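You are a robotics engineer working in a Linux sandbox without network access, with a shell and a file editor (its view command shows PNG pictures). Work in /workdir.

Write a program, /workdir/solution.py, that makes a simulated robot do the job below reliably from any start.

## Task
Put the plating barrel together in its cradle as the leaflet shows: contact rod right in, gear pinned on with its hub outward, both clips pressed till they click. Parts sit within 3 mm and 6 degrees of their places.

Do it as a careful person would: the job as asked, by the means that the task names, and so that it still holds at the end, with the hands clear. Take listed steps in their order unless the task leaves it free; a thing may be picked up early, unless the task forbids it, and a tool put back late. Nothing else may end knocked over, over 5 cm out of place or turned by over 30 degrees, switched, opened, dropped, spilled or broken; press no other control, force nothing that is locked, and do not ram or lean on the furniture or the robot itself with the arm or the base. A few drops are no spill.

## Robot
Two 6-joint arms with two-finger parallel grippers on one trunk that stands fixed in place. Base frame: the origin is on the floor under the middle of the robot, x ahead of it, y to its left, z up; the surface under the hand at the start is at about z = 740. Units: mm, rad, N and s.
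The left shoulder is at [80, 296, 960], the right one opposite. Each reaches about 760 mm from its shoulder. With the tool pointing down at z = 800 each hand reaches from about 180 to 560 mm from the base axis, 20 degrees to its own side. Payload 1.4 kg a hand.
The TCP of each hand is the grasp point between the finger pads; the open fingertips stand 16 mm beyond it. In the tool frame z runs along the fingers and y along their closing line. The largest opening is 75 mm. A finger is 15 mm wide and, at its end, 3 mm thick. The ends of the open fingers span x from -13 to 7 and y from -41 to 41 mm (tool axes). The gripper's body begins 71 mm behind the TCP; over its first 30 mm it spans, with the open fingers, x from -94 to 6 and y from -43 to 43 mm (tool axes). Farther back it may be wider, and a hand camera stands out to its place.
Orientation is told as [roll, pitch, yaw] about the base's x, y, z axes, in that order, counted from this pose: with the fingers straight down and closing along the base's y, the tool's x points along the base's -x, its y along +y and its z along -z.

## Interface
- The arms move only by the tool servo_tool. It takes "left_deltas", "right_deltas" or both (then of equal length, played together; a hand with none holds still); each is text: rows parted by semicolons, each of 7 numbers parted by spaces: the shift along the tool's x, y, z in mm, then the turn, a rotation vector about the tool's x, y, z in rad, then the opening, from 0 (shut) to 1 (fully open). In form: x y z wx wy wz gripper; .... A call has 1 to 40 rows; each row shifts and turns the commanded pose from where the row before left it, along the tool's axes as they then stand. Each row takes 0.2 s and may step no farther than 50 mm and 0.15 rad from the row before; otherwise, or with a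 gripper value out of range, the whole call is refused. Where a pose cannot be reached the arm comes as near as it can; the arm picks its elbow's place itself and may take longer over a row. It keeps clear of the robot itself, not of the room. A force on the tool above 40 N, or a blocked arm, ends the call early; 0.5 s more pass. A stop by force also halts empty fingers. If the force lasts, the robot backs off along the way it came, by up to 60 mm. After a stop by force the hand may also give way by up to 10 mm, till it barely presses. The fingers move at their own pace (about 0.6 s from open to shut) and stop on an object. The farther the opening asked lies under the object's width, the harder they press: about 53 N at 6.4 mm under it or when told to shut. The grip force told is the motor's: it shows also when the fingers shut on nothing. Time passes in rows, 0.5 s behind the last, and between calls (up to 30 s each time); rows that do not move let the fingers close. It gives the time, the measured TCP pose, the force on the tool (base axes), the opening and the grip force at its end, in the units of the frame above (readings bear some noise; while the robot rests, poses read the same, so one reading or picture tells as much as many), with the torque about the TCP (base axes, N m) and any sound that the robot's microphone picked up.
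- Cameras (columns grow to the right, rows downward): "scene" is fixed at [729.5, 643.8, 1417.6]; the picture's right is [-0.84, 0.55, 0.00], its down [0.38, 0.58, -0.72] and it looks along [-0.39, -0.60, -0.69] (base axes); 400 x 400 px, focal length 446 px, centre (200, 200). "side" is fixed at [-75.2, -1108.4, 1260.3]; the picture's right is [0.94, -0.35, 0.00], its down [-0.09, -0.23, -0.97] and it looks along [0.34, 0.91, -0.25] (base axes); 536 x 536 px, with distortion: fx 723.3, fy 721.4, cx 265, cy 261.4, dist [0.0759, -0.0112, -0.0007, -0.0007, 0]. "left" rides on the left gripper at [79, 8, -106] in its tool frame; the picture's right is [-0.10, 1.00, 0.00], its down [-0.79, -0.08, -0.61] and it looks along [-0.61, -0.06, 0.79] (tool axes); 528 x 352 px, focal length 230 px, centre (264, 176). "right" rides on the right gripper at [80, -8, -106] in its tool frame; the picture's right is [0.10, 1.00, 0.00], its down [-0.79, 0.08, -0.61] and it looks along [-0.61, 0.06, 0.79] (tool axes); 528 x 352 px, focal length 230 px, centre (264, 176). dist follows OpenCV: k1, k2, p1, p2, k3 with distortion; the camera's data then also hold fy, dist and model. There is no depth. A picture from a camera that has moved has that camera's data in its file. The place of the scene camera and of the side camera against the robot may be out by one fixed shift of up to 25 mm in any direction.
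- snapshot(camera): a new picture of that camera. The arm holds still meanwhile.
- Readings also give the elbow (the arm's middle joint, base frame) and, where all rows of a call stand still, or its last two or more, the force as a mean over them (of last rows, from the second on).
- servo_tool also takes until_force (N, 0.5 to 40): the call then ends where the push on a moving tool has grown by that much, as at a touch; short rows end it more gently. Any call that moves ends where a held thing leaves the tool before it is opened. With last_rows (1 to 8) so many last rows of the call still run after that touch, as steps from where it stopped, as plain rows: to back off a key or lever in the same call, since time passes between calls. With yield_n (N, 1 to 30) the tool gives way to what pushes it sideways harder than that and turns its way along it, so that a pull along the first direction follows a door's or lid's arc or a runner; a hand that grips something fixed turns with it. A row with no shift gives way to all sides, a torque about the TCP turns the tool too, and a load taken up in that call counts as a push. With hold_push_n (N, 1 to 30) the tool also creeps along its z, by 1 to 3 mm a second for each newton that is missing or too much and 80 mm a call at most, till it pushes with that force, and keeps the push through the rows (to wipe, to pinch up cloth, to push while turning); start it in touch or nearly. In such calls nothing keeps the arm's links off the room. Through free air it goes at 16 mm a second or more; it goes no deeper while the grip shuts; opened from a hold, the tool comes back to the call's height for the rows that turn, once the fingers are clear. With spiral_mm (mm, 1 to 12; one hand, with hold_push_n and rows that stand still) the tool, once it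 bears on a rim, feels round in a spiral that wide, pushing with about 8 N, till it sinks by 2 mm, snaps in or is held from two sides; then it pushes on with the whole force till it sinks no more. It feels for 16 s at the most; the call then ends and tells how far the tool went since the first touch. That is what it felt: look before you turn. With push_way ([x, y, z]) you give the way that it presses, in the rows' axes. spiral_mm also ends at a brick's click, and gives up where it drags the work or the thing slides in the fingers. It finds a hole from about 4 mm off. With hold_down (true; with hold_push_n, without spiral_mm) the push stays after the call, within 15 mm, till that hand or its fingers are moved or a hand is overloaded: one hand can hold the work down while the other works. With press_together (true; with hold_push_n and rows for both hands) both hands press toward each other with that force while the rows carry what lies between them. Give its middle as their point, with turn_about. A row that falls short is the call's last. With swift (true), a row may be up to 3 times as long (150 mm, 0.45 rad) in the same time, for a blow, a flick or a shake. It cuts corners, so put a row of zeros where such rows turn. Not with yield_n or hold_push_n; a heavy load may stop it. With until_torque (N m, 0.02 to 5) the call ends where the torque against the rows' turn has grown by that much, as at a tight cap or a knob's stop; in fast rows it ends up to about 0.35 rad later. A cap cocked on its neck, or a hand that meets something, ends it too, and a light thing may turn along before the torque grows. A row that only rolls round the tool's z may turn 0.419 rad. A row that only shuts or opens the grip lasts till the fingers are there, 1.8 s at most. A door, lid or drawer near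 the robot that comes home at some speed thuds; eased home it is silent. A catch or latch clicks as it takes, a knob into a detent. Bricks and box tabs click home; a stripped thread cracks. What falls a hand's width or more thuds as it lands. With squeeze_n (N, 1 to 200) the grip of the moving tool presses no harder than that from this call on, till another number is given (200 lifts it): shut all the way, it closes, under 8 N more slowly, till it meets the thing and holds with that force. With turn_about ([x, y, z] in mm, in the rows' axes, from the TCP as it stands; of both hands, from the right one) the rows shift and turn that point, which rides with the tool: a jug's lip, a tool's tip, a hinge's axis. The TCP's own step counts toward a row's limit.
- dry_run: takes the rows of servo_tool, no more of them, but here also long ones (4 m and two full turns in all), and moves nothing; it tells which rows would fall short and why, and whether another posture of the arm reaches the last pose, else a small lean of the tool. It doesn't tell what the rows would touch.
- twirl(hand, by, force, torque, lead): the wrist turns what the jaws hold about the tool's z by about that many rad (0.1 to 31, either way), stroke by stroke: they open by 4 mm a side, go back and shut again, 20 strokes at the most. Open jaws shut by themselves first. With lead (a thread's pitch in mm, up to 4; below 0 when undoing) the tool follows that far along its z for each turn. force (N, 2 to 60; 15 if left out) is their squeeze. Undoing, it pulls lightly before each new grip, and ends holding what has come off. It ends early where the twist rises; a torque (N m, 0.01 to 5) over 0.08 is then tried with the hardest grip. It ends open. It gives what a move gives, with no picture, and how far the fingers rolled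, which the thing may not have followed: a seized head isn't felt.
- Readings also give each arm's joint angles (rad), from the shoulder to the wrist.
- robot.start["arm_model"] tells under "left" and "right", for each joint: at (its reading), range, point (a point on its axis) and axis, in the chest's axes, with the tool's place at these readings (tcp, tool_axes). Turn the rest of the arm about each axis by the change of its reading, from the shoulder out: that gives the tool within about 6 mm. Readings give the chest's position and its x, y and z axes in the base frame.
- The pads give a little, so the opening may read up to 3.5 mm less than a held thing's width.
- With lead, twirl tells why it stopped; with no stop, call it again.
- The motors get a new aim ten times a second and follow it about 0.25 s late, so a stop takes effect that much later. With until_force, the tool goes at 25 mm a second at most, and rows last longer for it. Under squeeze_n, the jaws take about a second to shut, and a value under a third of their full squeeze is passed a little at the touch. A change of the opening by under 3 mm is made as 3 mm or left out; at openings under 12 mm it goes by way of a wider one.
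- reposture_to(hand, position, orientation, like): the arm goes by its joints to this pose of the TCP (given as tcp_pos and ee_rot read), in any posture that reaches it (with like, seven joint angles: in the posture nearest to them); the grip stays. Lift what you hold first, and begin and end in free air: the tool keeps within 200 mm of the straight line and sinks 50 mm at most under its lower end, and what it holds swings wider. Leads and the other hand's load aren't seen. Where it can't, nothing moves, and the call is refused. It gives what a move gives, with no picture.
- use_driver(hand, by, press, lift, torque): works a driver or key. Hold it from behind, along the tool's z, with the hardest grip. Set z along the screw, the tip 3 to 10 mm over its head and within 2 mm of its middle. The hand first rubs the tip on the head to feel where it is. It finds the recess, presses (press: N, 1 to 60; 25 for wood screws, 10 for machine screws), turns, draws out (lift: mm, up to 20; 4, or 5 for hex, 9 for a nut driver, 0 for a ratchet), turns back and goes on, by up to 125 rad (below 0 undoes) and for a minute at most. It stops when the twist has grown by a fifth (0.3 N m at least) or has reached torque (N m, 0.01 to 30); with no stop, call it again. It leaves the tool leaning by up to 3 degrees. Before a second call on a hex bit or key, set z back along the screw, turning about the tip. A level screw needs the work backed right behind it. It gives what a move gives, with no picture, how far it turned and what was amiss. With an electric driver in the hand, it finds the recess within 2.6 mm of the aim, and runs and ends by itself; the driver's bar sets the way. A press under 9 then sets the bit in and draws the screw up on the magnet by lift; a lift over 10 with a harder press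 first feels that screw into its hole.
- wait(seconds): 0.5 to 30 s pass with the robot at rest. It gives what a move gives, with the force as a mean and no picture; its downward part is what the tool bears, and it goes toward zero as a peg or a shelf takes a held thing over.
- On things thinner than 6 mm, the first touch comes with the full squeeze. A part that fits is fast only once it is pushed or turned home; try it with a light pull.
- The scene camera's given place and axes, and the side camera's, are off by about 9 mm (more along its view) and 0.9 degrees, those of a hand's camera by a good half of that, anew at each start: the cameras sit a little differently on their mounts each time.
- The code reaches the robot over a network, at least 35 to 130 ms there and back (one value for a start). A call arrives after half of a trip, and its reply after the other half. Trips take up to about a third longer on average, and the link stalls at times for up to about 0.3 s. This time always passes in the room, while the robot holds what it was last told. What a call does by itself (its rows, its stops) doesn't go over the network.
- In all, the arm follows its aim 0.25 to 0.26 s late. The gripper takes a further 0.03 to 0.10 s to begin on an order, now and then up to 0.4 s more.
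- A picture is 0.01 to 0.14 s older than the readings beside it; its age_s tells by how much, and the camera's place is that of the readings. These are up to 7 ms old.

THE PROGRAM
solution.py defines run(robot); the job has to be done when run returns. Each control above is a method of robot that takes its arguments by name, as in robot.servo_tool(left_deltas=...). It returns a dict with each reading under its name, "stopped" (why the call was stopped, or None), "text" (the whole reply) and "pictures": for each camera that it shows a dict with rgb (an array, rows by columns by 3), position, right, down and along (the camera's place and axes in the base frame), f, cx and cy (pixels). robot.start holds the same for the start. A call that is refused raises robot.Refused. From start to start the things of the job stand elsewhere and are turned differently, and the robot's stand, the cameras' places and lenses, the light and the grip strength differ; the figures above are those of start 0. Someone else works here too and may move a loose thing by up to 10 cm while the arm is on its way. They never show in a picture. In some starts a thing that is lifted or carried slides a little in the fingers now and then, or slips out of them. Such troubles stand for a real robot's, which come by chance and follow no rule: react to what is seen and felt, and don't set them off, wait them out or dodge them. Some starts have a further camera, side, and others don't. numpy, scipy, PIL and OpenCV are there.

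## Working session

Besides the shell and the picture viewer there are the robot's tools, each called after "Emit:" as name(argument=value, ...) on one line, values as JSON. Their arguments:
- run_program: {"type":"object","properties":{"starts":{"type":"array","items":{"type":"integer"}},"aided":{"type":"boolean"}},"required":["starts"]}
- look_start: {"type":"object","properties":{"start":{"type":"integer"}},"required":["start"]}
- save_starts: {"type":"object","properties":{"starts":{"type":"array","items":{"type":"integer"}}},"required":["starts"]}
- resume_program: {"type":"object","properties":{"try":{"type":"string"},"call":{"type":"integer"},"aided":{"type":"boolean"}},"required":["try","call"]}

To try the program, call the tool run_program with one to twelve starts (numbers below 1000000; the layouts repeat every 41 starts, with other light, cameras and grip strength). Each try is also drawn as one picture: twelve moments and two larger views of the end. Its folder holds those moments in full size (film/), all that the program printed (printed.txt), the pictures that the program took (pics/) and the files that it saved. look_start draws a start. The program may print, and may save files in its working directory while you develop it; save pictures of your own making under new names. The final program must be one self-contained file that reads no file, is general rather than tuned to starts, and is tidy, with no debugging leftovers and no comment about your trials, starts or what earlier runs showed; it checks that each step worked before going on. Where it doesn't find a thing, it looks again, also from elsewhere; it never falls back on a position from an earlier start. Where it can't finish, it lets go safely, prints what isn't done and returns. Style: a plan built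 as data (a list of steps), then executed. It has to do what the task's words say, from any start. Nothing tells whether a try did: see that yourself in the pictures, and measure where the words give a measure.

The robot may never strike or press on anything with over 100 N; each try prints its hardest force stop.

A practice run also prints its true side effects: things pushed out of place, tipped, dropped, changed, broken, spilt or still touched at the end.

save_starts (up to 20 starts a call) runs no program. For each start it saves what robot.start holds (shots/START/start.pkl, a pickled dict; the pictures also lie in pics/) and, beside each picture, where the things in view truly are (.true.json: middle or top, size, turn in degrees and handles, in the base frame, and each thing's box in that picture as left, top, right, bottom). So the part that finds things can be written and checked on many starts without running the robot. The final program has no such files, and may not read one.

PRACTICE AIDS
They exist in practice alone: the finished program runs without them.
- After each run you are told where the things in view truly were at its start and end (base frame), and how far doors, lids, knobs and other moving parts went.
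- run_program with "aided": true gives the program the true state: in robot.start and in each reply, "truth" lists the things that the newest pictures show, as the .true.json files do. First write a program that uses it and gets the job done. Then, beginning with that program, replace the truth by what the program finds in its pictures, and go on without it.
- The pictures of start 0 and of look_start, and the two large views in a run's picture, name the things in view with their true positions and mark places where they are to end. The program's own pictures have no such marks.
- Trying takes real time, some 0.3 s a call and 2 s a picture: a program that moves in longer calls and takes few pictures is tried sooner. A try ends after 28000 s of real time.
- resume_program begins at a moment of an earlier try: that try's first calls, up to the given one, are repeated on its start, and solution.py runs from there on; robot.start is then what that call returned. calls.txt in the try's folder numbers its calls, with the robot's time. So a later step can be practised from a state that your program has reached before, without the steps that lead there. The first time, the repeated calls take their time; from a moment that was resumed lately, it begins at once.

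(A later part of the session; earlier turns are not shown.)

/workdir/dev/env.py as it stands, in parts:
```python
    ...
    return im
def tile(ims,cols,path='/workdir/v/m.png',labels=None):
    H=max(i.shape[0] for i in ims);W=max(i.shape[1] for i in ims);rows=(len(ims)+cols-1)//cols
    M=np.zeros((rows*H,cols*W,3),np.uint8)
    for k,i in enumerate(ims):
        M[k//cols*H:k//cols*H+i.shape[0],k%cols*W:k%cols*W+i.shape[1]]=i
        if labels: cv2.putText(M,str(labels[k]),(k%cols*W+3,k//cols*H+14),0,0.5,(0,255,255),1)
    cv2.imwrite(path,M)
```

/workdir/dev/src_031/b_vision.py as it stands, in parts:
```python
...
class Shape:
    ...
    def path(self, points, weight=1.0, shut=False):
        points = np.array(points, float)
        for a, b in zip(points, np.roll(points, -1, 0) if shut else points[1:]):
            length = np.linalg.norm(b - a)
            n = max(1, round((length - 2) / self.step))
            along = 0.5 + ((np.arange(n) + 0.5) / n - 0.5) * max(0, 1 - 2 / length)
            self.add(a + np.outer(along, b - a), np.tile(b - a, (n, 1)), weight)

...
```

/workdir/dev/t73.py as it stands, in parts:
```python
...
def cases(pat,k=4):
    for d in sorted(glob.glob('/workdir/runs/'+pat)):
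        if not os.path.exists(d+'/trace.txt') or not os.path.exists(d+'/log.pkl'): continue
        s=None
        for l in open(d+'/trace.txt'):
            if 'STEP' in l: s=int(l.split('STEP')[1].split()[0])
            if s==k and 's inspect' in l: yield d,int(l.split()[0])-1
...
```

```bash
cd /workdir; sed -n '/the parts and the plan/,/- moving/p' solution.py
```

```text
# ---------------------------------------------------------------- the parts and the plan

TABLE = 740.0
LIFT = 42.0
DRUM, LEAFLET = drum_shape(), leaflet_shape()
TRUNK = blocks(((-70, 175), (-440, 440), (790, 850)), ((-110, 10), (-60, 60), (790, 1700)))
JIG = blocks(((84, 116), (-216, -184), (-68, -41)), ((-74, 74), (-13, 13), (-68, -60)))  # pin stand, cradle's lugs
PAD_SPOTS = ((-2, 4), (-1, 8), (2, 11), (-3, 11), (3, 13.5), (-3, 13.5), (4.5, 14.3), (6, 15.5))


@dataclass(eq=False)
class Pinch:
    """A way to take a part between the pads, told in the part's frame."""

    point: tuple
    closing: np.ndarray
    way: np.ndarray        # where the fingers point when the hand is upright
    width: float
    leans: tuple = (12,)   # the best leans of the hand toward its camera's side, in degrees
    cost: float = 0.0
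    short: float = 0.0     # how far before the seat the fingers have to let go; infinite if it won't do for seating
    squeeze: float = 200   # the hardest that the fingers may press


class Kind:
    """A kind of part.

    paint: for each tint, the solids that show it; it is sought by the first. turns: the turns that leave it as it is.
    rests: how it can lie on the table, the usual way first. holder: what it stands in when it rests that way.
    falls: how else a plate may come to lie when it is dropped, level or leaning on something.
    twins: moves after which it looks much the same, but isn't.
    tip: the point that enters first. heel: (point, opening) where fingertips can push it home.
    plain: whether the camera of the hand that holds it shows well enough how it stands to the drum.
    """

    def __init__(self, name, shape, paint, turns, rests, pinches, tip, heel,
                 holder=None, falls=(), twins=(), plain=True):
        self.name, self.shape, self.tints = name, shape, list(paint)
        self.turns, self.rests, self.falls, self.twins = turns, rests, falls, twins
        self.tip, self.heel, self.holder, self.plain = np.array(tip, float), heel, holder, plain
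        draw = np.random.default_rng(0).dirichlet
        inside = [draw([0.6 / len(hull) ** 0.5] * len(hull), 300) @ hull for hull in shape.hulls]
        self.size = np.ptp(np.vstack(shape.hulls), axis=0).max()
        self.middle = (np.vstack(shape.hulls).min(0) + np.vstack(shape.hulls).max(0)) / 2
        cores = [0.85 * points + 0.15 * hull.mean(0) for points, hull in zip(inside, shape.hulls)]
        marks = [spread_out(np.vstack([cores[k] for k in solids]), 30 // len(paint)) for solids in paint.values()]
        self.marks, self.anchor = np.vstack(marks), marks[0].mean(0)
        self.balls = np.c_[spread_out(np.vstack(shape.hulls + inside), 40), np.full(40, 2.0)]
        self.grips, self.widths, self.shorts, self.squeezes, self.costs = self.list_grips(pinches)

    def list_grips(self, pinches):
        """Every tool pose for these pinches in which the fingers have room, and the figures that go with each."""
        rows = []
        for pinch, sign, lean, (x, z) in itertools.product(pinches, (1, -1), range(-84, 85, 6), PAD_SPOTS):
            closing = sign * pinch.closing
            upright = frame(np.c_[np.cross(closing, pinch.way), closing, pinch.way], pinch.point)
            leaning = min(1.5, *(abs(lean - best) / 25 + 0.3 * rank for rank, best in enumerate(pinch.leans)))
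            rows.append((upright @ spin(1, -lean * DEG) @ shift(-x, 0, -z), pinch.width, pinch.short, pinch.squeeze,
                         pinch.cost + leaning + z / 10 + abs(x - lean / 12) / 30 + max(0, z - 13.5) / 2))
        grips, widths, shorts, squeezes, costs = map(np.array, zip(*rows))
        near, free = [(self.shape, HERE, 0)] + [(self.holder, HERE, 2)] * bool(self.holder), np.zeros(len(grips), bool)
        openings = widths + np.where(np.isinf(shorts), 5.5, 1.5)
        for opening in set(openings):
            balls, some = hand_balls(opening), openings == opening
            balls = np.vstack([balls] + [balls[balls[:, 2] > 0] - [0, 0, back, 0] for back in (2, 4)])
            free[some] = clearance_at(grips[some], balls, near, 1.0) > 0.1
        return [each[free] for each in (grips, widths, shorts, squeezes, costs)]


def turns_about(axis, n):
    return spin(axis, np.arange(n) * 2 * np.pi / n)


BAFFLE = Kind(
    "baffle", baffle_shape(), {"blue": [0]}, turns_about(2, 2),
    rests=[shift(0, 0, 45.5), shift(0, 0, 2) @ spin(0, 90 * DEG)],
    pinches=[Pinch((0, 0, 33), EY, -EZ, 3.5), Pinch((0, 0, 33), EY, -EZ, 3.5, (36,), cost=0.6, short=16),
             Pinch((0, 0, 35), EX, -EZ, 41, cost=0.9, short=24)] + [
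        Pinch((0, 1.7 * s, z), EX, -s * EY, 41, cost=0.3, short=np.inf) for s in (1, -1) for z in (-8, 8)] + [
        Pinch((14 * s, 0, z), EY, -s * EX, 3.5, cost=0.3, short=np.inf) for s in (1, -1) for z in (-20, 20)],
    falls=[shift(0, 0, 24) @ spin(0, 90 * DEG), shift(0, 0, 20.2) @ spin(1, 90 * DEG)],
    tip=(0, 0, -40.4), heel=((0, 0, 40.4), 0), plain=False,
    holder=blocks(((-27, 27), (3, 16), (-45.5, -17)), ((-27, 27), (-16, -3), (-45.5, -17))))
ROD = Kind(
    "contact rod", rod_shape(), {"yellow": [0], "grey": [2]}, turns_about(1, 4),
    rests=[shift(0, 0, 15), shift(0, 0, 9) @ spin(0, 3 * DEG)],
    pinches=[Pinch((0, 16, 1.5), EX, -EZ, 18, (30,))] + [
        Pinch((0, -20, 0), roll[:3, 0], -roll[:3, 2], 6, (24,), cost=0.8, short=42)
        for roll in spin(1, np.array([-36, -26, -14, 14, 26, 36]) * DEG)],
    tip=(0, -137, 0), heel=((0, 30, 0), 0), plain=False,
    holder=blocks(((-13, 13), (-113, 27), (-15, -9)), ((-13, 13), (-96, -86), (-9, -3))))
GEAR = Kind(
    "gear", gear_shape(), {"yellow": [0, 1]}, turns_about(2, 4),
    rests=[HERE, shift(0, 0, 18) @ spin(0, np.pi)],
    pinches=[Pinch((0, 0, 14), turn[:3, 0], -EZ, 26, (40, -33)) for turn in turns_about(2, 24)[:12]] + [
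        Pinch((0, 0, 4), turn[:3, 0], EZ, 58, cost=0.3, short=np.inf) for turn in turns_about(2, 8)[:4]],
    tip=(0, 0, 0), heel=((0, 0, 18), 16), twins=turns_about(2, 28)[1:7])
PIN = Kind(
    "pin", pin_shape(), {"green": [0]}, turns_about(2, 24),
    rests=[shift(0, 0, 6.4) @ spin(1, 90 * DEG)],
    pinches=[Pinch((0, 0, 11), EY, EX, 13, (33,)),
             Pinch((0, 0, -1.6), EZ, EX, 41.3, cost=0.5, short=np.inf, squeeze=12)] + [
        Pinch((0, 0, z), spin(0, sign * skew * DEG)[:3, 1], EX, width, cost=cost, short=np.inf, squeeze=12)
        for z, skew, width, cost in ((10, 20, 19, 0.6), (10, 40, 23, 0.9), (-1, 68, 42, 2),
                                     (-13, 14, 5, 1.6), (-16.5, 34, 7, 2))
        for sign in (1, -1)],
    tip=(0, 0, -22.3), heel=((0, 0, 19), 0), twins=[about((0, 0, 9.5), spin(0, np.pi))])
DOOR = Kind(
    "door", door_shape(), {"cream": [0], "red": [3, 4, 5, 6]}, turns_about(2, 2),
    rests=[shift(0, 0, 6), shift(0, 0, 16.5) @ spin(1, 140 * DEG)],
    pinches=[Pinch((0, 0, 13), EX, -EZ, 12), Pinch((0, 0, 13), EY, -EZ, 32, cost=0.4)] + [
        Pinch((0, y, 2), EX, -EZ, 50, cost=0.8, short=np.inf) for y in (-48, 48)] + [
        Pinch((0, y, 2), EX, EZ, 50, cost=0.3, short=np.inf) for y in (-25, 25)] + [
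        Pinch((15 * s, y, -1), EZ, -s * EX, 10.3, cost=0.3, short=np.inf) for s in (1, -1) for y in (-26, 26)],
    falls=[shift(0, 0, 6), shift(0, 0, 19.5) @ spin(1, np.pi)],
    tip=(0, 0, -6), heel=((0, 0, 20), 0), plain=False)
CLIP = Kind(
    "clip", clip_shape(), {"red": [0, 1, 2, 3]}, turns_about(2, 2),
    rests=[shift(0, 0, 13.4), shift(0, 0, 7) @ spin(0, 90 * DEG), shift(0, 0, 17.5) @ spin(0, np.pi)],
    pinches=[Pinch((0, 0, 11), EX, -EZ, 16), Pinch((0, 0, 16.5), EY, -EZ, 14, cost=0.6),
             Pinch((0, 0, -4), EX, EZ, 57.4, cost=0.3, short=np.inf)] + [
        Pinch((0, 0, -3), EX, way, 57.4, cost=0.3, short=np.inf) for way in (EY, -EY)],
    tip=(0, 0, -13.4), heel=((0, 0, 17.5), 0))
KINDS = (GEAR, BAFFLE, DOOR, ROD, PIN, CLIP)


@dataclass(eq=False)
class Step:
    """One part to be put in. Seat and way are told in the drum's frame, depths back from the seat."""

    name: str
    kind: Kind
    seat: np.ndarray
    way: np.ndarray
    entry: float           # the depth at which the tip meets the mouth
    plays: tuple           # how far apart the tries lie, along x and across it, in feeling for the mouth and behind it
    force: float           # the push that it gets at the seat
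    view: tuple            # from where its depth is seen best, to either side
    throat: float = 5.0    # how far behind the mouth it is surely guided
    slotted: bool = False  # it runs in a narrow slot, and could also go down beside it
    ajar: tuple = ()       # moves from the seat to where it may come to rest beside it
    clicks: bool = False   # it is home when it is heard to click


DOOR_AJAR = [turn @ twist(move) @ turn for turn in DOOR.turns for move in (
    (0, 4, 3, 0.044, 0, 0), (0, 7, 3, 0.044, 0, 0), (3.5, 0, 3, 0, -0.13, 0),
    (3.5, 4, 6, 0, 0, 0), (3.5, -4, 6, 0, 0, 0))]
PLAN = [
    Step("baffle into its slot", BAFFLE, shift(0, 0, 3.5), way=-EZ, entry=88.9,
         plays=((1.5, 0), (1.4, 2.4)), force=4, view=(0, 0.6, 0.8), throat=18, slotted=True),
    Step("contact rod right in", ROD, shift(0, 96, 0), way=-EY, entry=136,
         plays=((2.8, 2.8), (2.8, 2.8)), force=9, view=(0.6, 0.1, 0.8)),
    Step("gear onto the shaft, hub outward", GEAR, shift(0, -85, 0) @ spin(0, 90 * DEG), way=EY, entry=34,
         plays=((1.4, 1.4), (1.4, 1.4)), force=7, view=(0.5, 0.35, 0.8)),
    Step("pin through the shaft", PIN, shift(0, -111.5, 6), way=-EZ, entry=22.3,
         plays=((2.4, 2.4), (2.4, 2.4)), force=4, view=(0.65, 0.45, 0.6)),
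    Step("door onto the collar", DOOR, shift(0, 0, 52), way=-EZ, entry=6,
         plays=((1.5, 1.5), (1.5, 1.5)), force=5, view=(0.75, 0.2, 0.6), ajar=DOOR_AJAR),
    Step("clip at the gear's end", CLIP, shift(0, -45, 57), way=-EZ, entry=12.4,
         plays=((1.6, 0), (0, 1.4)), force=23, view=(0.6, 0.5, 0.6), clicks=True),
    Step("clip at the rod's end", CLIP, shift(0, 45, 57), way=-EZ, entry=12.4,
         plays=((1.6, 0), (0, 1.4)), force=23, view=(0.6, 0.5, 0.6), clicks=True),
]


@dataclass(eq=False)
class Thing:
    """One part in the room, as it was last seen."""

    kind: Kind
    pose: np.ndarray = None
    trust: float = 0.0
    state: str = "loose"   # or "held", or "placed"
    sight: object = None
    moved: bool = False
    upset: bool = False    # it may no longer rest in the usual way
    detours: int = 0
    rakings: int = 0
    shunned: np.ndarray = 0.0    # counts against the grips that have been tried on it
    lift: float = LIFT     # the height from which it is approached, and to which it is lifted

    @property
    def middle(self):
        return put(self.pose, self.kind.middle)

    @property
    def height(self):
        return put(self.pose, np.vstack(self.kind.shape.hulls))[:, 2].max() - TABLE

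    @property
    def overturned(self):
        return self.pose[2, :3] @ self.kind.rests[0][2, :3] < 0.9


# ---------------------------------------------------------------- moving
```

```bash
cd /workdir; cat src/j_assemble.py
```

```text
# ---------------------------------------------------------------- putting parts in

@dataclass(eq=False)
class Course:
    """The straight way on which a hand brings what it holds, or its fingertips, to a step's seat."""

    arm: Arm
    step: Step
    seat: np.ndarray          # where the held frame ends, in the drum's frame
    tip: np.ndarray           # the point that leads, in the held frame
    drum: np.ndarray          # the drum's pose as this hand last saw it
    known: np.ndarray = None  # and what is known of that
    watched: bool = False     # whether the other hand has seen it
    aside: np.ndarray = 0.0   # how far beside the way it feels
    told: float = 0.0         # the depth last commanded

    def tool(self, depth):
        return self.drum @ shift(self.aside - np.multiply.outer(depth, self.step.way)) @ self.seat @ inv(self.arm.held)

    @property
    def point(self):
        return put(self.arm.held, self.tip)

    @property
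    def way(self):
        return self.drum[:3, :3] @ self.step.way

    @property
    def reached(self):
        return (put(self.tool(0), self.point) - put(self.arm.tool(), self.point)) @ self.way

    @property
    def push(self):
        return -self.arm.force @ self.way

    @property
    def strain(self):
        """The push, and how far the hand trails its command, in one figure."""
        return self.push + 0.5 * (self.reached - self.told + self.arm.trim[:3] @ self.way)


class Assembler(Handler):
    TRIES = 14
    GRAIN = sure(0.3, 0.3, 0.3, 0.003, 0.003, 0.003)       # no picture tells a pose more finely
    DEPTH = sure(0.1, 0.1, 2.5, 0.015, 0.015, 0.001)       # nor this finely along its line of sight
    ENOUGH = 1.3                                           # the doubt with which a tip is brought to its mouth
    PERCHED = shift(3, 0, 7.5) @ spin(0, [0.11, -0.11])    # how the drum sits when one end has caught on the cradle
    FEELERS = ((1, 0), (-1, 0), (0, 1), (0, -1), (2, 0), (-2, 0), (0, 2), (0, -2), (1, 1), (-1, -1), (-1, 1), (1, -1))

    def __init__(self, robot):
        super().__init__(robot)
        self.done = {}

    def see_drum(self, sight, step):
        """The drum's frame as this picture shows it, and what is known of that."""
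        held = [(arm.thing.kind.shape, arm.tool() @ arm.held) for arm in self.arms.values() if arm.thing]
        held += [(gripper_shape(arm.side, arm.width), arm.tool()) for arm in self.arms.values() if arm is not sight.arm]
        covers = sight.covers(self.in_the_way(["drum"]) + held, 0.8)
        drum, known = self.drum, sure(2, 2, 2, 0.01, 0.01, 0.01)
        for move, reach, prior, least in ((HERE, 4, known, 0.27), (HERE, 12, known / 6, 0.31),
                                          *((move, 10, known / 25, 0.36) for move in self.PERCHED)):
            fit = sight.fit(DRUM, self.drum @ move, covers, prior, reach)
            if fit.quality > least and fit.amount > 7 * reach:
                drum, known = sight.camera @ fit.pose, prior + chained(fit.information, self.GRAIN)
                break
        return self.by_ribs(sight, step, drum, held) if step.clicks else drum, known

    def by_ribs(self, sight, step, drum, held):
        """Shift the drum's frame till a clip's seat lies between the door's ribs, seen by where their red ends."""
        x, y, side = combos(np.arange(-20, 21, 2), RIBS, (-1, 1))
        facing = side * (put(inv(drum), sight.camera[:3, 3])[1] - y) > 0
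        edges, outward = put(drum, np.c_[x, y + 1.4 * side, 58.2 - 2 * facing]), np.outer(side, drum[:3, 1])
        clips = [(CLIP.shape, drum @ inv(self.drum) @ thing.pose) for done, thing in self.done.items() if done.clicks]
        seen = sight.shows(edges + outward, sight.covers(held + clips, 1.2))
        weights = seen * np.where(y * step.seat[1, 3] > 0, 1, 0.15)
        shifts = np.arange(-5, 5.1, 0.2)

        def redness(out):
            points = put(inv(sight.camera), edges + out * outward + shifts[:, None, None] * drum[:3, 1])
            return sight.picture.at(sight.picture.chroma[..., 0], sight.picture.project(points)).clip(max=0.7) @ weights

        fall = (redness(-0.9) - redness(0.9)) / max(weights.sum(), 12)
        peak = np.maximum(0, fall - 0.6 * fall.max())
        return drum @ shift(0, shifts @ peak / peak.sum(), 0) if fall.max() > 0.08 else drum

    def watch(self, course):
        """Let the other hand see, from two sides, how the held part stands to the drum; corrects both by that."""
        arm, step, kind = course.arm, course.step, course.arm.thing.kind
        part = first = inv(course.drum) @ arm.tool() @ arm.held
        hold, frame_known = self.hold(arm, 2.5, 0.035), turned(course.known, part)
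        known = chained(hold, frame_known)
        target, closing = put(arm.tool() @ arm.held, kind.tip), arm.tool()[:3, 1]
        taken = []

        def liking(directions):
            if taken:
                return -((directions @ np.transpose(taken)) ** 2).max(1) - 0.5 * (directions @ step.way) ** 2
            return np.abs(directions @ closing) + 0.4 * np.minimum(directions[:, 2], 0.5)

        for _ in range(4):
            if len(taken) > 1 and doubt(known, kind.tip, step.way @ part[:3, :3]) < self.ENOUGH:
                break
            sight = self.look_at(target, (170, 270), liking)
            if sight is None:
                break
            drum, unsure = self.see_drum(sight, step)
            view = inv(sight.camera) @ drum @ part
            unsure = chained(turned(unsure, part), turned(self.DEPTH, inv(sightline(put(view, kind.middle))) @ view))
            others = [(shape, drum @ inv(self.drum) @ pose) for shape, pose in self.in_the_way()]
            covers = sight.covers(others + [(gripper_shape(arm.side, arm.width), drum @ part @ inv(arm.held))], 1.5)
            mark, fit, prior = self.fit_held(sight, arm, view, covers, known, unsure)
            if mark > 0.25:
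                if prior is not known:
                    hold = self.hold(arm, 5, 0.15)
                part = part @ twist(np.linalg.solve(prior, chained(prior, unsure) @ untwist(inv(view) @ fit.pose)))
                known = prior + chained(fit.information, unsure, self.GRAIN)
                taken.append(unit(sight.camera[:3, 3] - target))
        arm.held = arm.held @ twist(np.linalg.solve(hold, chained(hold, frame_known) @ untwist(inv(first) @ part)))
        course.drum = arm.tool() @ arm.held @ inv(part)
        self.park(self.other(arm))

    def measure(self, course):
        """Bring the hold and the drum's pose up to date with the hand's own camera; false if that leaves doubt."""
        sight, thing = self.snap(course.arm), course.arm.thing
        steady = thing and thing.kind.plain and self.see_held(sight)
        course.drum, course.known = self.see_drum(sight, course.step)
        mouth = put(course.seat, course.tip) - course.step.entry * course.step.way
        return steady and doubt(course.known, mouth, course.step.way) < self.ENOUGH

    def move(self, course, depth, tries=0, *free):
        course.told = depth
        if tries:
            self.aim(course.arm, course.tool(depth), course.point, tries, *free)
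        else:
            self.glide(course.arm, course.tool(depth), rest=0)

    def line_up(self, course, short, doubtful):
        """Measure close before the mouth, and come into line with it."""
        arm, step = course.arm, course.step
        self.move(course, step.entry + 13, 1)
        course.watched = not self.measure(course) or doubtful
        if course.watched:
            self.watch(course)
        tools = course.tool(np.linspace(short, step.entry, 3))
        postures = arm.reach(self.drum @ inv(course.drum) @ tools)[0]
        room = self.room(arm, postures, arm.width, but=[arm.thing], alone=True)
        if arm.reach(tools)[1].min() < 0.02 or room.min() < -4:
            raise Trouble(f"the {step.kind.name} cannot be put in as it sits in the fingers")
        if not course.watched:
            self.move(course, step.entry + 7, 2, course.way, 2)
            course.drum, course.known = self.see_drum(self.snap(arm), step)
        self.move(course, step.entry + 5.5, 4, course.way, 2)

    def advance(self, course, end):
        """Go on in strides to a depth, unless something holds the hand up or pushes it aside; gives the way left."""
        arm, step = course.arm, course.step
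        while course.reached > end:
            guided = course.reached < step.entry - step.throat
            self.move(course, course.told - (np.clip(course.reached - end, 2.5, 8) if guided else 2.5))
            inside = course.reached < step.entry - 3
            if course.strain > (10.5 if guided else 7):
                break
            miss = self.miss(arm, course.tool(course.told), course.point, course.way)
            if inside and np.linalg.norm(miss) > 3.8 + guided:
                break
            self.correct(arm, course.tool(course.told), course.point, miss, 1.8 * inside)
        return course.reached - end

    def bear(self, course, force):
        """Push along the way, from where the hand has got to."""
        arm = course.arm
        goal = arm.pressing(course.tool(course.reached), course.point, force * course.way)
        self.follow(arm, thread([arm.aimed, goal.clip(LOW + 0.01, HIGH - 0.01)], ease(2)), rest=0)

    def push_home(self, course):
        """Push with the step's force; false if a click was due and did not come."""
        step = course.step
        if step.clicks:
            if not course.watched:
                self.measure(course)
            self.move(course, 4, 4, course.way, 2)
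            self.advance(course, 2)
        for force in np.arange(4, step.force + 5, 2.5):
            if course.push > step.force or course.reached < -12 or step.clicks and self.clicked:
                break
            self.bear(course, force)
        self.relax(course.arm)
        return self.clicked or not step.clicks

    def rub(self, course):
        """Rub a plate that is held up to and fro along its slot; true if it then sinks."""
        before, swing = course.reached, np.outer(np.sin(np.arange(1, 13) * np.pi / 6), course.drum[:3, 0])
        for reach in (3, 4.5, -6):
            self.follow(course.arm, course.arm.reach(shift(reach * swing) @ course.tool(course.told))[0], rest=0)
            if course.reached < before - 2:
                return True
            if np.linalg.norm(self.miss(course.arm, course.tool(course.told), course.point, course.way)) > 5:
                break
        return False

    def feel_in(self, course, short, tries):
        """Advance to the seat and push the part home, or stop short of it; wherever it is held up, try to the side."""
        step, stuck, self.clicked = course.step, np.inf, False
        near, near_enough = np.minimum((4, 9), step.entry / 3)
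        while self.advance(course, short + near) > near_enough - near or not (short or self.push_home(course)):
            if step.slotted and self.rub(course):
                continue
            if max(course.reached, 0) < stuck - 3.5:
                stuck = max(course.reached, 0)
                x, y = step.plays[int(stuck < step.entry - 4.5)]
                feelers = dict.fromkeys((i * x, j * y) for i, j in self.FEELERS)
                untried = [course.aside + a * EX + b * np.cross(EX, step.way) for a, b in feelers if a or b][:tries]
            if not untried:
                return False
            course.aside = untried.pop(0)
            self.move(course, stuck + 5.5, 1, course.way)
        return True

    def in_line(self, course):
        """Whether the hand's camera shows the part on the line of its slot, and not beside it."""
        part = inv(self.see_drum(self.snap(course.arm), course.step)[0]) @ course.arm.tool() @ course.arm.held
        return abs(put(part, course.step.kind.heel[0])[1] - course.seat[1, 3]) < 3.2

    def put_in(self, arm, step, seat, short):
        """Bring the held part to its seat, or as near as its grip allows, and let go."""
        course, hover = Course(arm, step, seat, step.kind.tip, self.drum), step.entry + self.HOVER
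        self.travel(arm, arm.reach(course.tool(hover))[0])
        for attempt in range(3):
            course.aside, arm.way_out = np.zeros(3), course.tool(hover)
            self.line_up(course, short, attempt > 0)
            if self.feel_in(course, short, 6 + 3 * attempt) and (not step.slotted or self.in_line(course)):
                arm.way_out = course.tool(max(short + 32, min(step.entry, 45)))
                self.let_go(arm, "placed", 1.0)
                return
            arm.trim = np.zeros(6)
            self.move(course, step.entry + 9)
        raise Trouble(f"the {step.kind.name} would not go in")

    def inspect(self, step, thing):
        """Look at a part that was put in; gives its pose in the drum's frame, or None if it is not seen there."""
        kind = step.kind
        highest = put(self.drum @ step.seat, np.vstack(kind.shape.hulls))[:, 2].max()
        top = np.r_[put(self.drum @ step.seat, kind.heel[0])[:2], highest + 2]
        sight = self.look_at(top, (150, 200), lambda directions: np.abs(directions) @ step.view, [thing])
        if sight is None:
            return None
        drum = self.see_drum(sight, step)[0]
        others = [(DRUM, drum)] + [(other.kind.shape, drum @ inv(self.drum) @ other.pose)
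                                   for other in self.done.values() if other is not thing]
        covers, back = sight.covers(others, -0.3), inv(sight.camera) @ drum
        prior = turned(sure(*(0.9 + 3 * np.abs(step.way)), 0.03, 0.03, 0.03), frame(step.seat[:3, :3], np.zeros(3)))
        guesses = [shift(-depth * step.way) @ step.seat for depth in np.arange(0, min(step.entry + 5, 64), 3.0)]
        views = list(back @ np.array(guesses + [step.seat @ move for move in step.ajar]))
        if step.ajar:
            x, y, yaw = combos(np.arange(-24, 25, 2), np.arange(-36, 37, 2), np.arange(-30, 31, 2) * DEG)
            on_top = back @ shift(-step.entry * step.way) @ step.seat
            slides = on_top @ shift(x, y, 0) @ spin(2, yaw) @ inv(on_top)
            views += sight.picture.search(kind.shape, on_top, slides, covers, 2.5)
        fits = [Fit(kind.shape, sight.picture, covers, view, view, prior, (2, 1.2, 0.7, 0.5)) for view in views]
        marks = np.array([sight.rate(kind, fit, covers) * (1.1 if fit is fits[0] else 1) for fit in fits])
        paints = [sight.paint(kind, fit.pose, covers)[0] if step.ajar else 1 for fit in fits]
        return inv(back) @ fits[np.argmax(marks * paints)].pose if marks.max() > 0.2 else None

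    def press(self, step, thing, depth):
        """Push a part home with the fingertips."""
        heel, opening = step.kind.heel
        rolls, leans = combos(np.arange(24) * 15 * DEG, np.arange(-42, 73, 6) * DEG)
        facing = frame(np.c_[EX, np.cross(step.way, EX), step.way], put(step.seat, heel))
        seats = facing @ spin(2, rolls) @ spin(1, -leans)
        holds = shift(np.where(leans > 0, 7.0, -6.5) * np.minimum(1, np.abs(leans) / 0.1), 0, 16.2)
        stations = shift(-np.outer([0, depth + 4, depth + self.HOVER], step.way))
        ways = self.drum @ stations @ (seats @ inv(holds))[:, None]
        close = ["drum"] + list(self.done.values())
        merits = [self.fitness(arm, ways, np.full(len(ways), opening), [thing], close) - np.abs(leans - 0.2)
                  for arm in self.arms.values()]
        hand, k = np.unravel_index(np.argmax(merits), (2, len(ways)))
        if merits[hand][k] == -np.inf:
            raise Trouble(f"no hand can press the {step.kind.name}")
        arm = self.arms[HANDS[hand]]
        course = Course(arm, step, seats[k], np.zeros(3), self.drum)
        self.take(arm)
        arm.opening, arm.held = opening, holds[k]
        arm.way_out = course.tool(depth + self.HOVER)
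        self.travel(arm, arm.reach(arm.way_out)[0])
        self.measure(course)
        self.move(course, depth + 6, 3)
        self.advance(course, 3)
        self.push_home(course)
        self.back_out(arm)

    def settle(self, step, thing):
        """See that a part that was put in is home. If it isn't, press it, or else leave it to be taken anew."""
        pressed = missed = 0
        for _ in range(6):
            if step.clicks and self.clicked:
                return
            pose = self.inspect(step, thing)
            if pose is None:
                missed += 1
                if missed > 1 and not thing.trust:
                    break
                continue
            thing.pose, thing.trust = self.drum @ pose, 1.0
            points = np.vstack(step.kind.shape.hulls)
            off = put(step.seat, points) - put(pose, points)
            depths = off @ step.way - 0.9 * bool(pressed)
            ajar = np.linalg.norm(np.cross(off.mean(0), step.way)) > 3
            tilt = np.linalg.norm(np.cross(untwist(pose @ inv(step.seat))[3:], step.way))
            if depths.mean() < 1.9 and depths.max() < 3.3 and tilt < 0.09 and not ajar and (pressed or not step.clicks):
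                return
            if pressed == 3 or ajar and (step.ajar or step.clicks):
                break
            if depths.mean() > 1 or step.clicks:
                self.press(step, thing, depths.max())
                pressed += 1
        if pose is None:
            thing.state, thing.trust, thing.pose = "loose", 0.0, None if thing.trust else thing.pose
        elif step.way[2]:
            thing.state, thing.trust, thing.lift = "loose", 0.4, max(LIFT, step.entry + 15)
        raise Trouble(f"the {step.kind.name} is not in its place")

    def bring(self, step, thing):
        """Put a loose part in; or, where no grip suits that, bring it to a better place on the table."""
        choice, direct = self.choose(thing, step)
        if choice.merit == -np.inf or choice.merit < -2 - thing.rakings and thing.height < 35:
            self.rake(thing)
            return
        self.take_up(thing, choice)
        if choice.then:
            self.pass_on(thing, choice)
            choice = choice.then
        if direct:
            self.put_in(choice.arm, step, choice.goal, step.kind.shorts[choice.grip])
        else:
            thing.detours += 1
            self.set_down(choice.arm, choice.goal)
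            thing.shunned = 0.0

    def carry_out(self, step):
        thing = None
        for _ in range(self.TRIES):
            try:
                for arm in self.arms.values():
                    if arm.thing:
                        self.put_away(arm)
                if thing is None or thing.state != "placed":
                    thing = self.locate(step.kind)
                    self.bring(step, thing)
                if thing.state == "placed":
                    self.settle(step, thing)
                    self.done[step] = thing
                    return
            except TROUBLES as trouble:
                print(f"{step.name}: {trouble}")
                self.recover()
        raise Trouble(f"gave up on the {step.kind.name}")

    def finish(self):
        """Set down what is still held and take the hands away."""
        for arm in self.arms.values():
            for _ in range(2):
                try:
                    if arm.thing:
                        self.put_away(arm)
                    self.park(arm)
                    break
                except TROUBLES as trouble:
                    print(trouble)
                    self.recover()


def run(robot):
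    assembler = Assembler(robot)
    try:
        assembler.survey()
        for step in PLAN:
            assembler.carry_out(step)
    except TROUBLES as trouble:
        print(trouble)
    assembler.finish()
    undone = [step.name for step in PLAN if step not in assembler.done]
    print("Not done: " + "; ".join(undone) if undone else "The barrel is put together.")
```

```bash
cd /workdir; cat > dev/mm.py <<'E'
# usage: mm.py rundir first last [cols] [width]  -> v/m.png : montage of the program's own pictures
import sys,glob,os,cv2,numpy as np
d='/workdir/runs/'+sys.argv[1]+'/pics/';a,b=int(sys.argv[2]),int(sys.argv[3]);cols=int(sys.argv[4]) if len(sys.argv)>4 else 5;W=int(sys.argv[5]) if len(sys.argv)>5 else 1600//cols
F=[f for f in sorted(glob.glob(d+'*.png')) if a<=int(os.path.basename(f).split('_')[0])<=b]
ims=[]
for f in F:
    im=cv2.resize(cv2.imread(f),(W,W*2//3),interpolation=cv2.INTER_AREA);cv2.putText(im,os.path.basename(f)[:-4],(4,14),0,.5,(0,255,255),1);ims.append(im)
while len(ims)%cols: ims.append(ims[0]*0)
cv2.imwrite('/workdir/v/m.png',np.vstack([np.hstack(ims[i:i+cols]) for i in range(0,len(ims),cols)]));print(len(F))
E
ls runs/031_start67/pics/*.png | wc -l; python dev/mm.py 031_start67 300 700 7 
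```

```text
89
36
```

View /workdir/v/m.png

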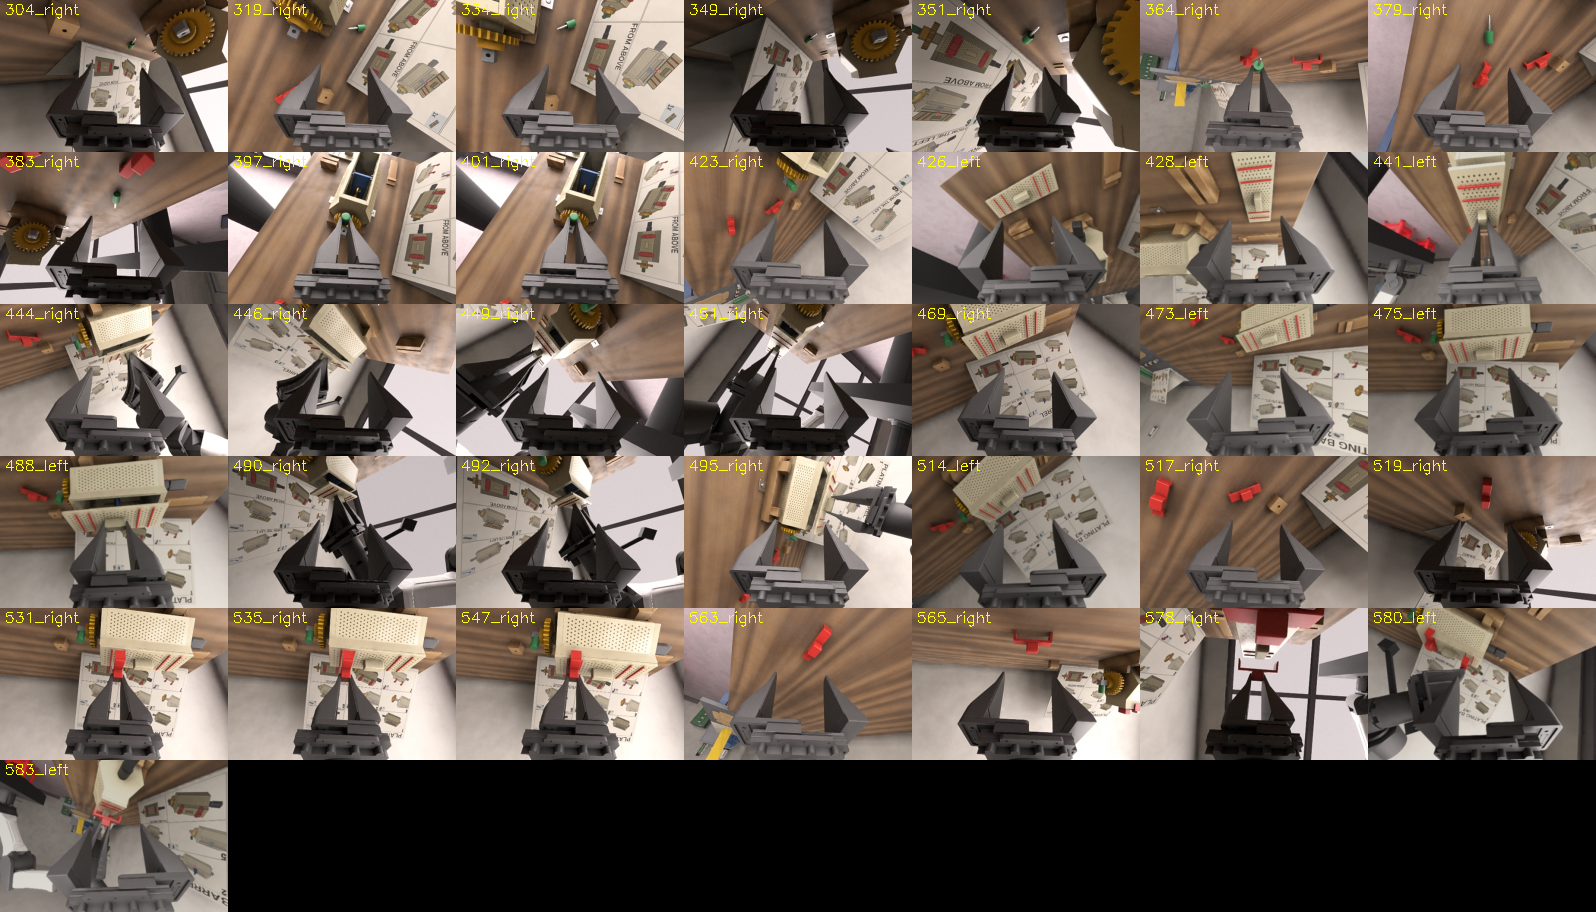

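```bash
cd /workdir; python dev/mm.py 031_start67 469 514 3 528; cp v/m.png v/m1.png; python - <<'E'
import glob,cv2,numpy as np,os
ims=[]
for s in (48,63,40):
    F=sorted(glob.glob(f'/workdir/runs/031_start{s}/film/*.png'))
    print(s,[os.path.basename(f) for f in F])
E
python dev/mm.py 031_start48 60 330 8
```

```text
8
48 ['00_0s.png', '01_29s.png', '02_68s.png', '03_102s.png', '04_137s.png', '05_185s.png', '06_246s.png', '07_309s.png', '08_386s.png', '09_490s.png', '10_658s.png', '11_804s.png']
63 ['00_0s.png', '01_31s.png', '02_65s.png', '03_113s.png', '04_162s.png', '05_207s.png', '06_264s.png', '07_329s.png', '08_414s.png', '09_579s.png', '10_720s.png', '11_856s.png']
40 ['00_0s.png', '01_38s.png', '02_76s.png', '03_114s.png', '04_159s.png', '05_229s.png', '06_298s.png', '07_429s.png', '08_552s.png', '09_692s.png', '10_958s.png', '11_1051s.png']
26
```

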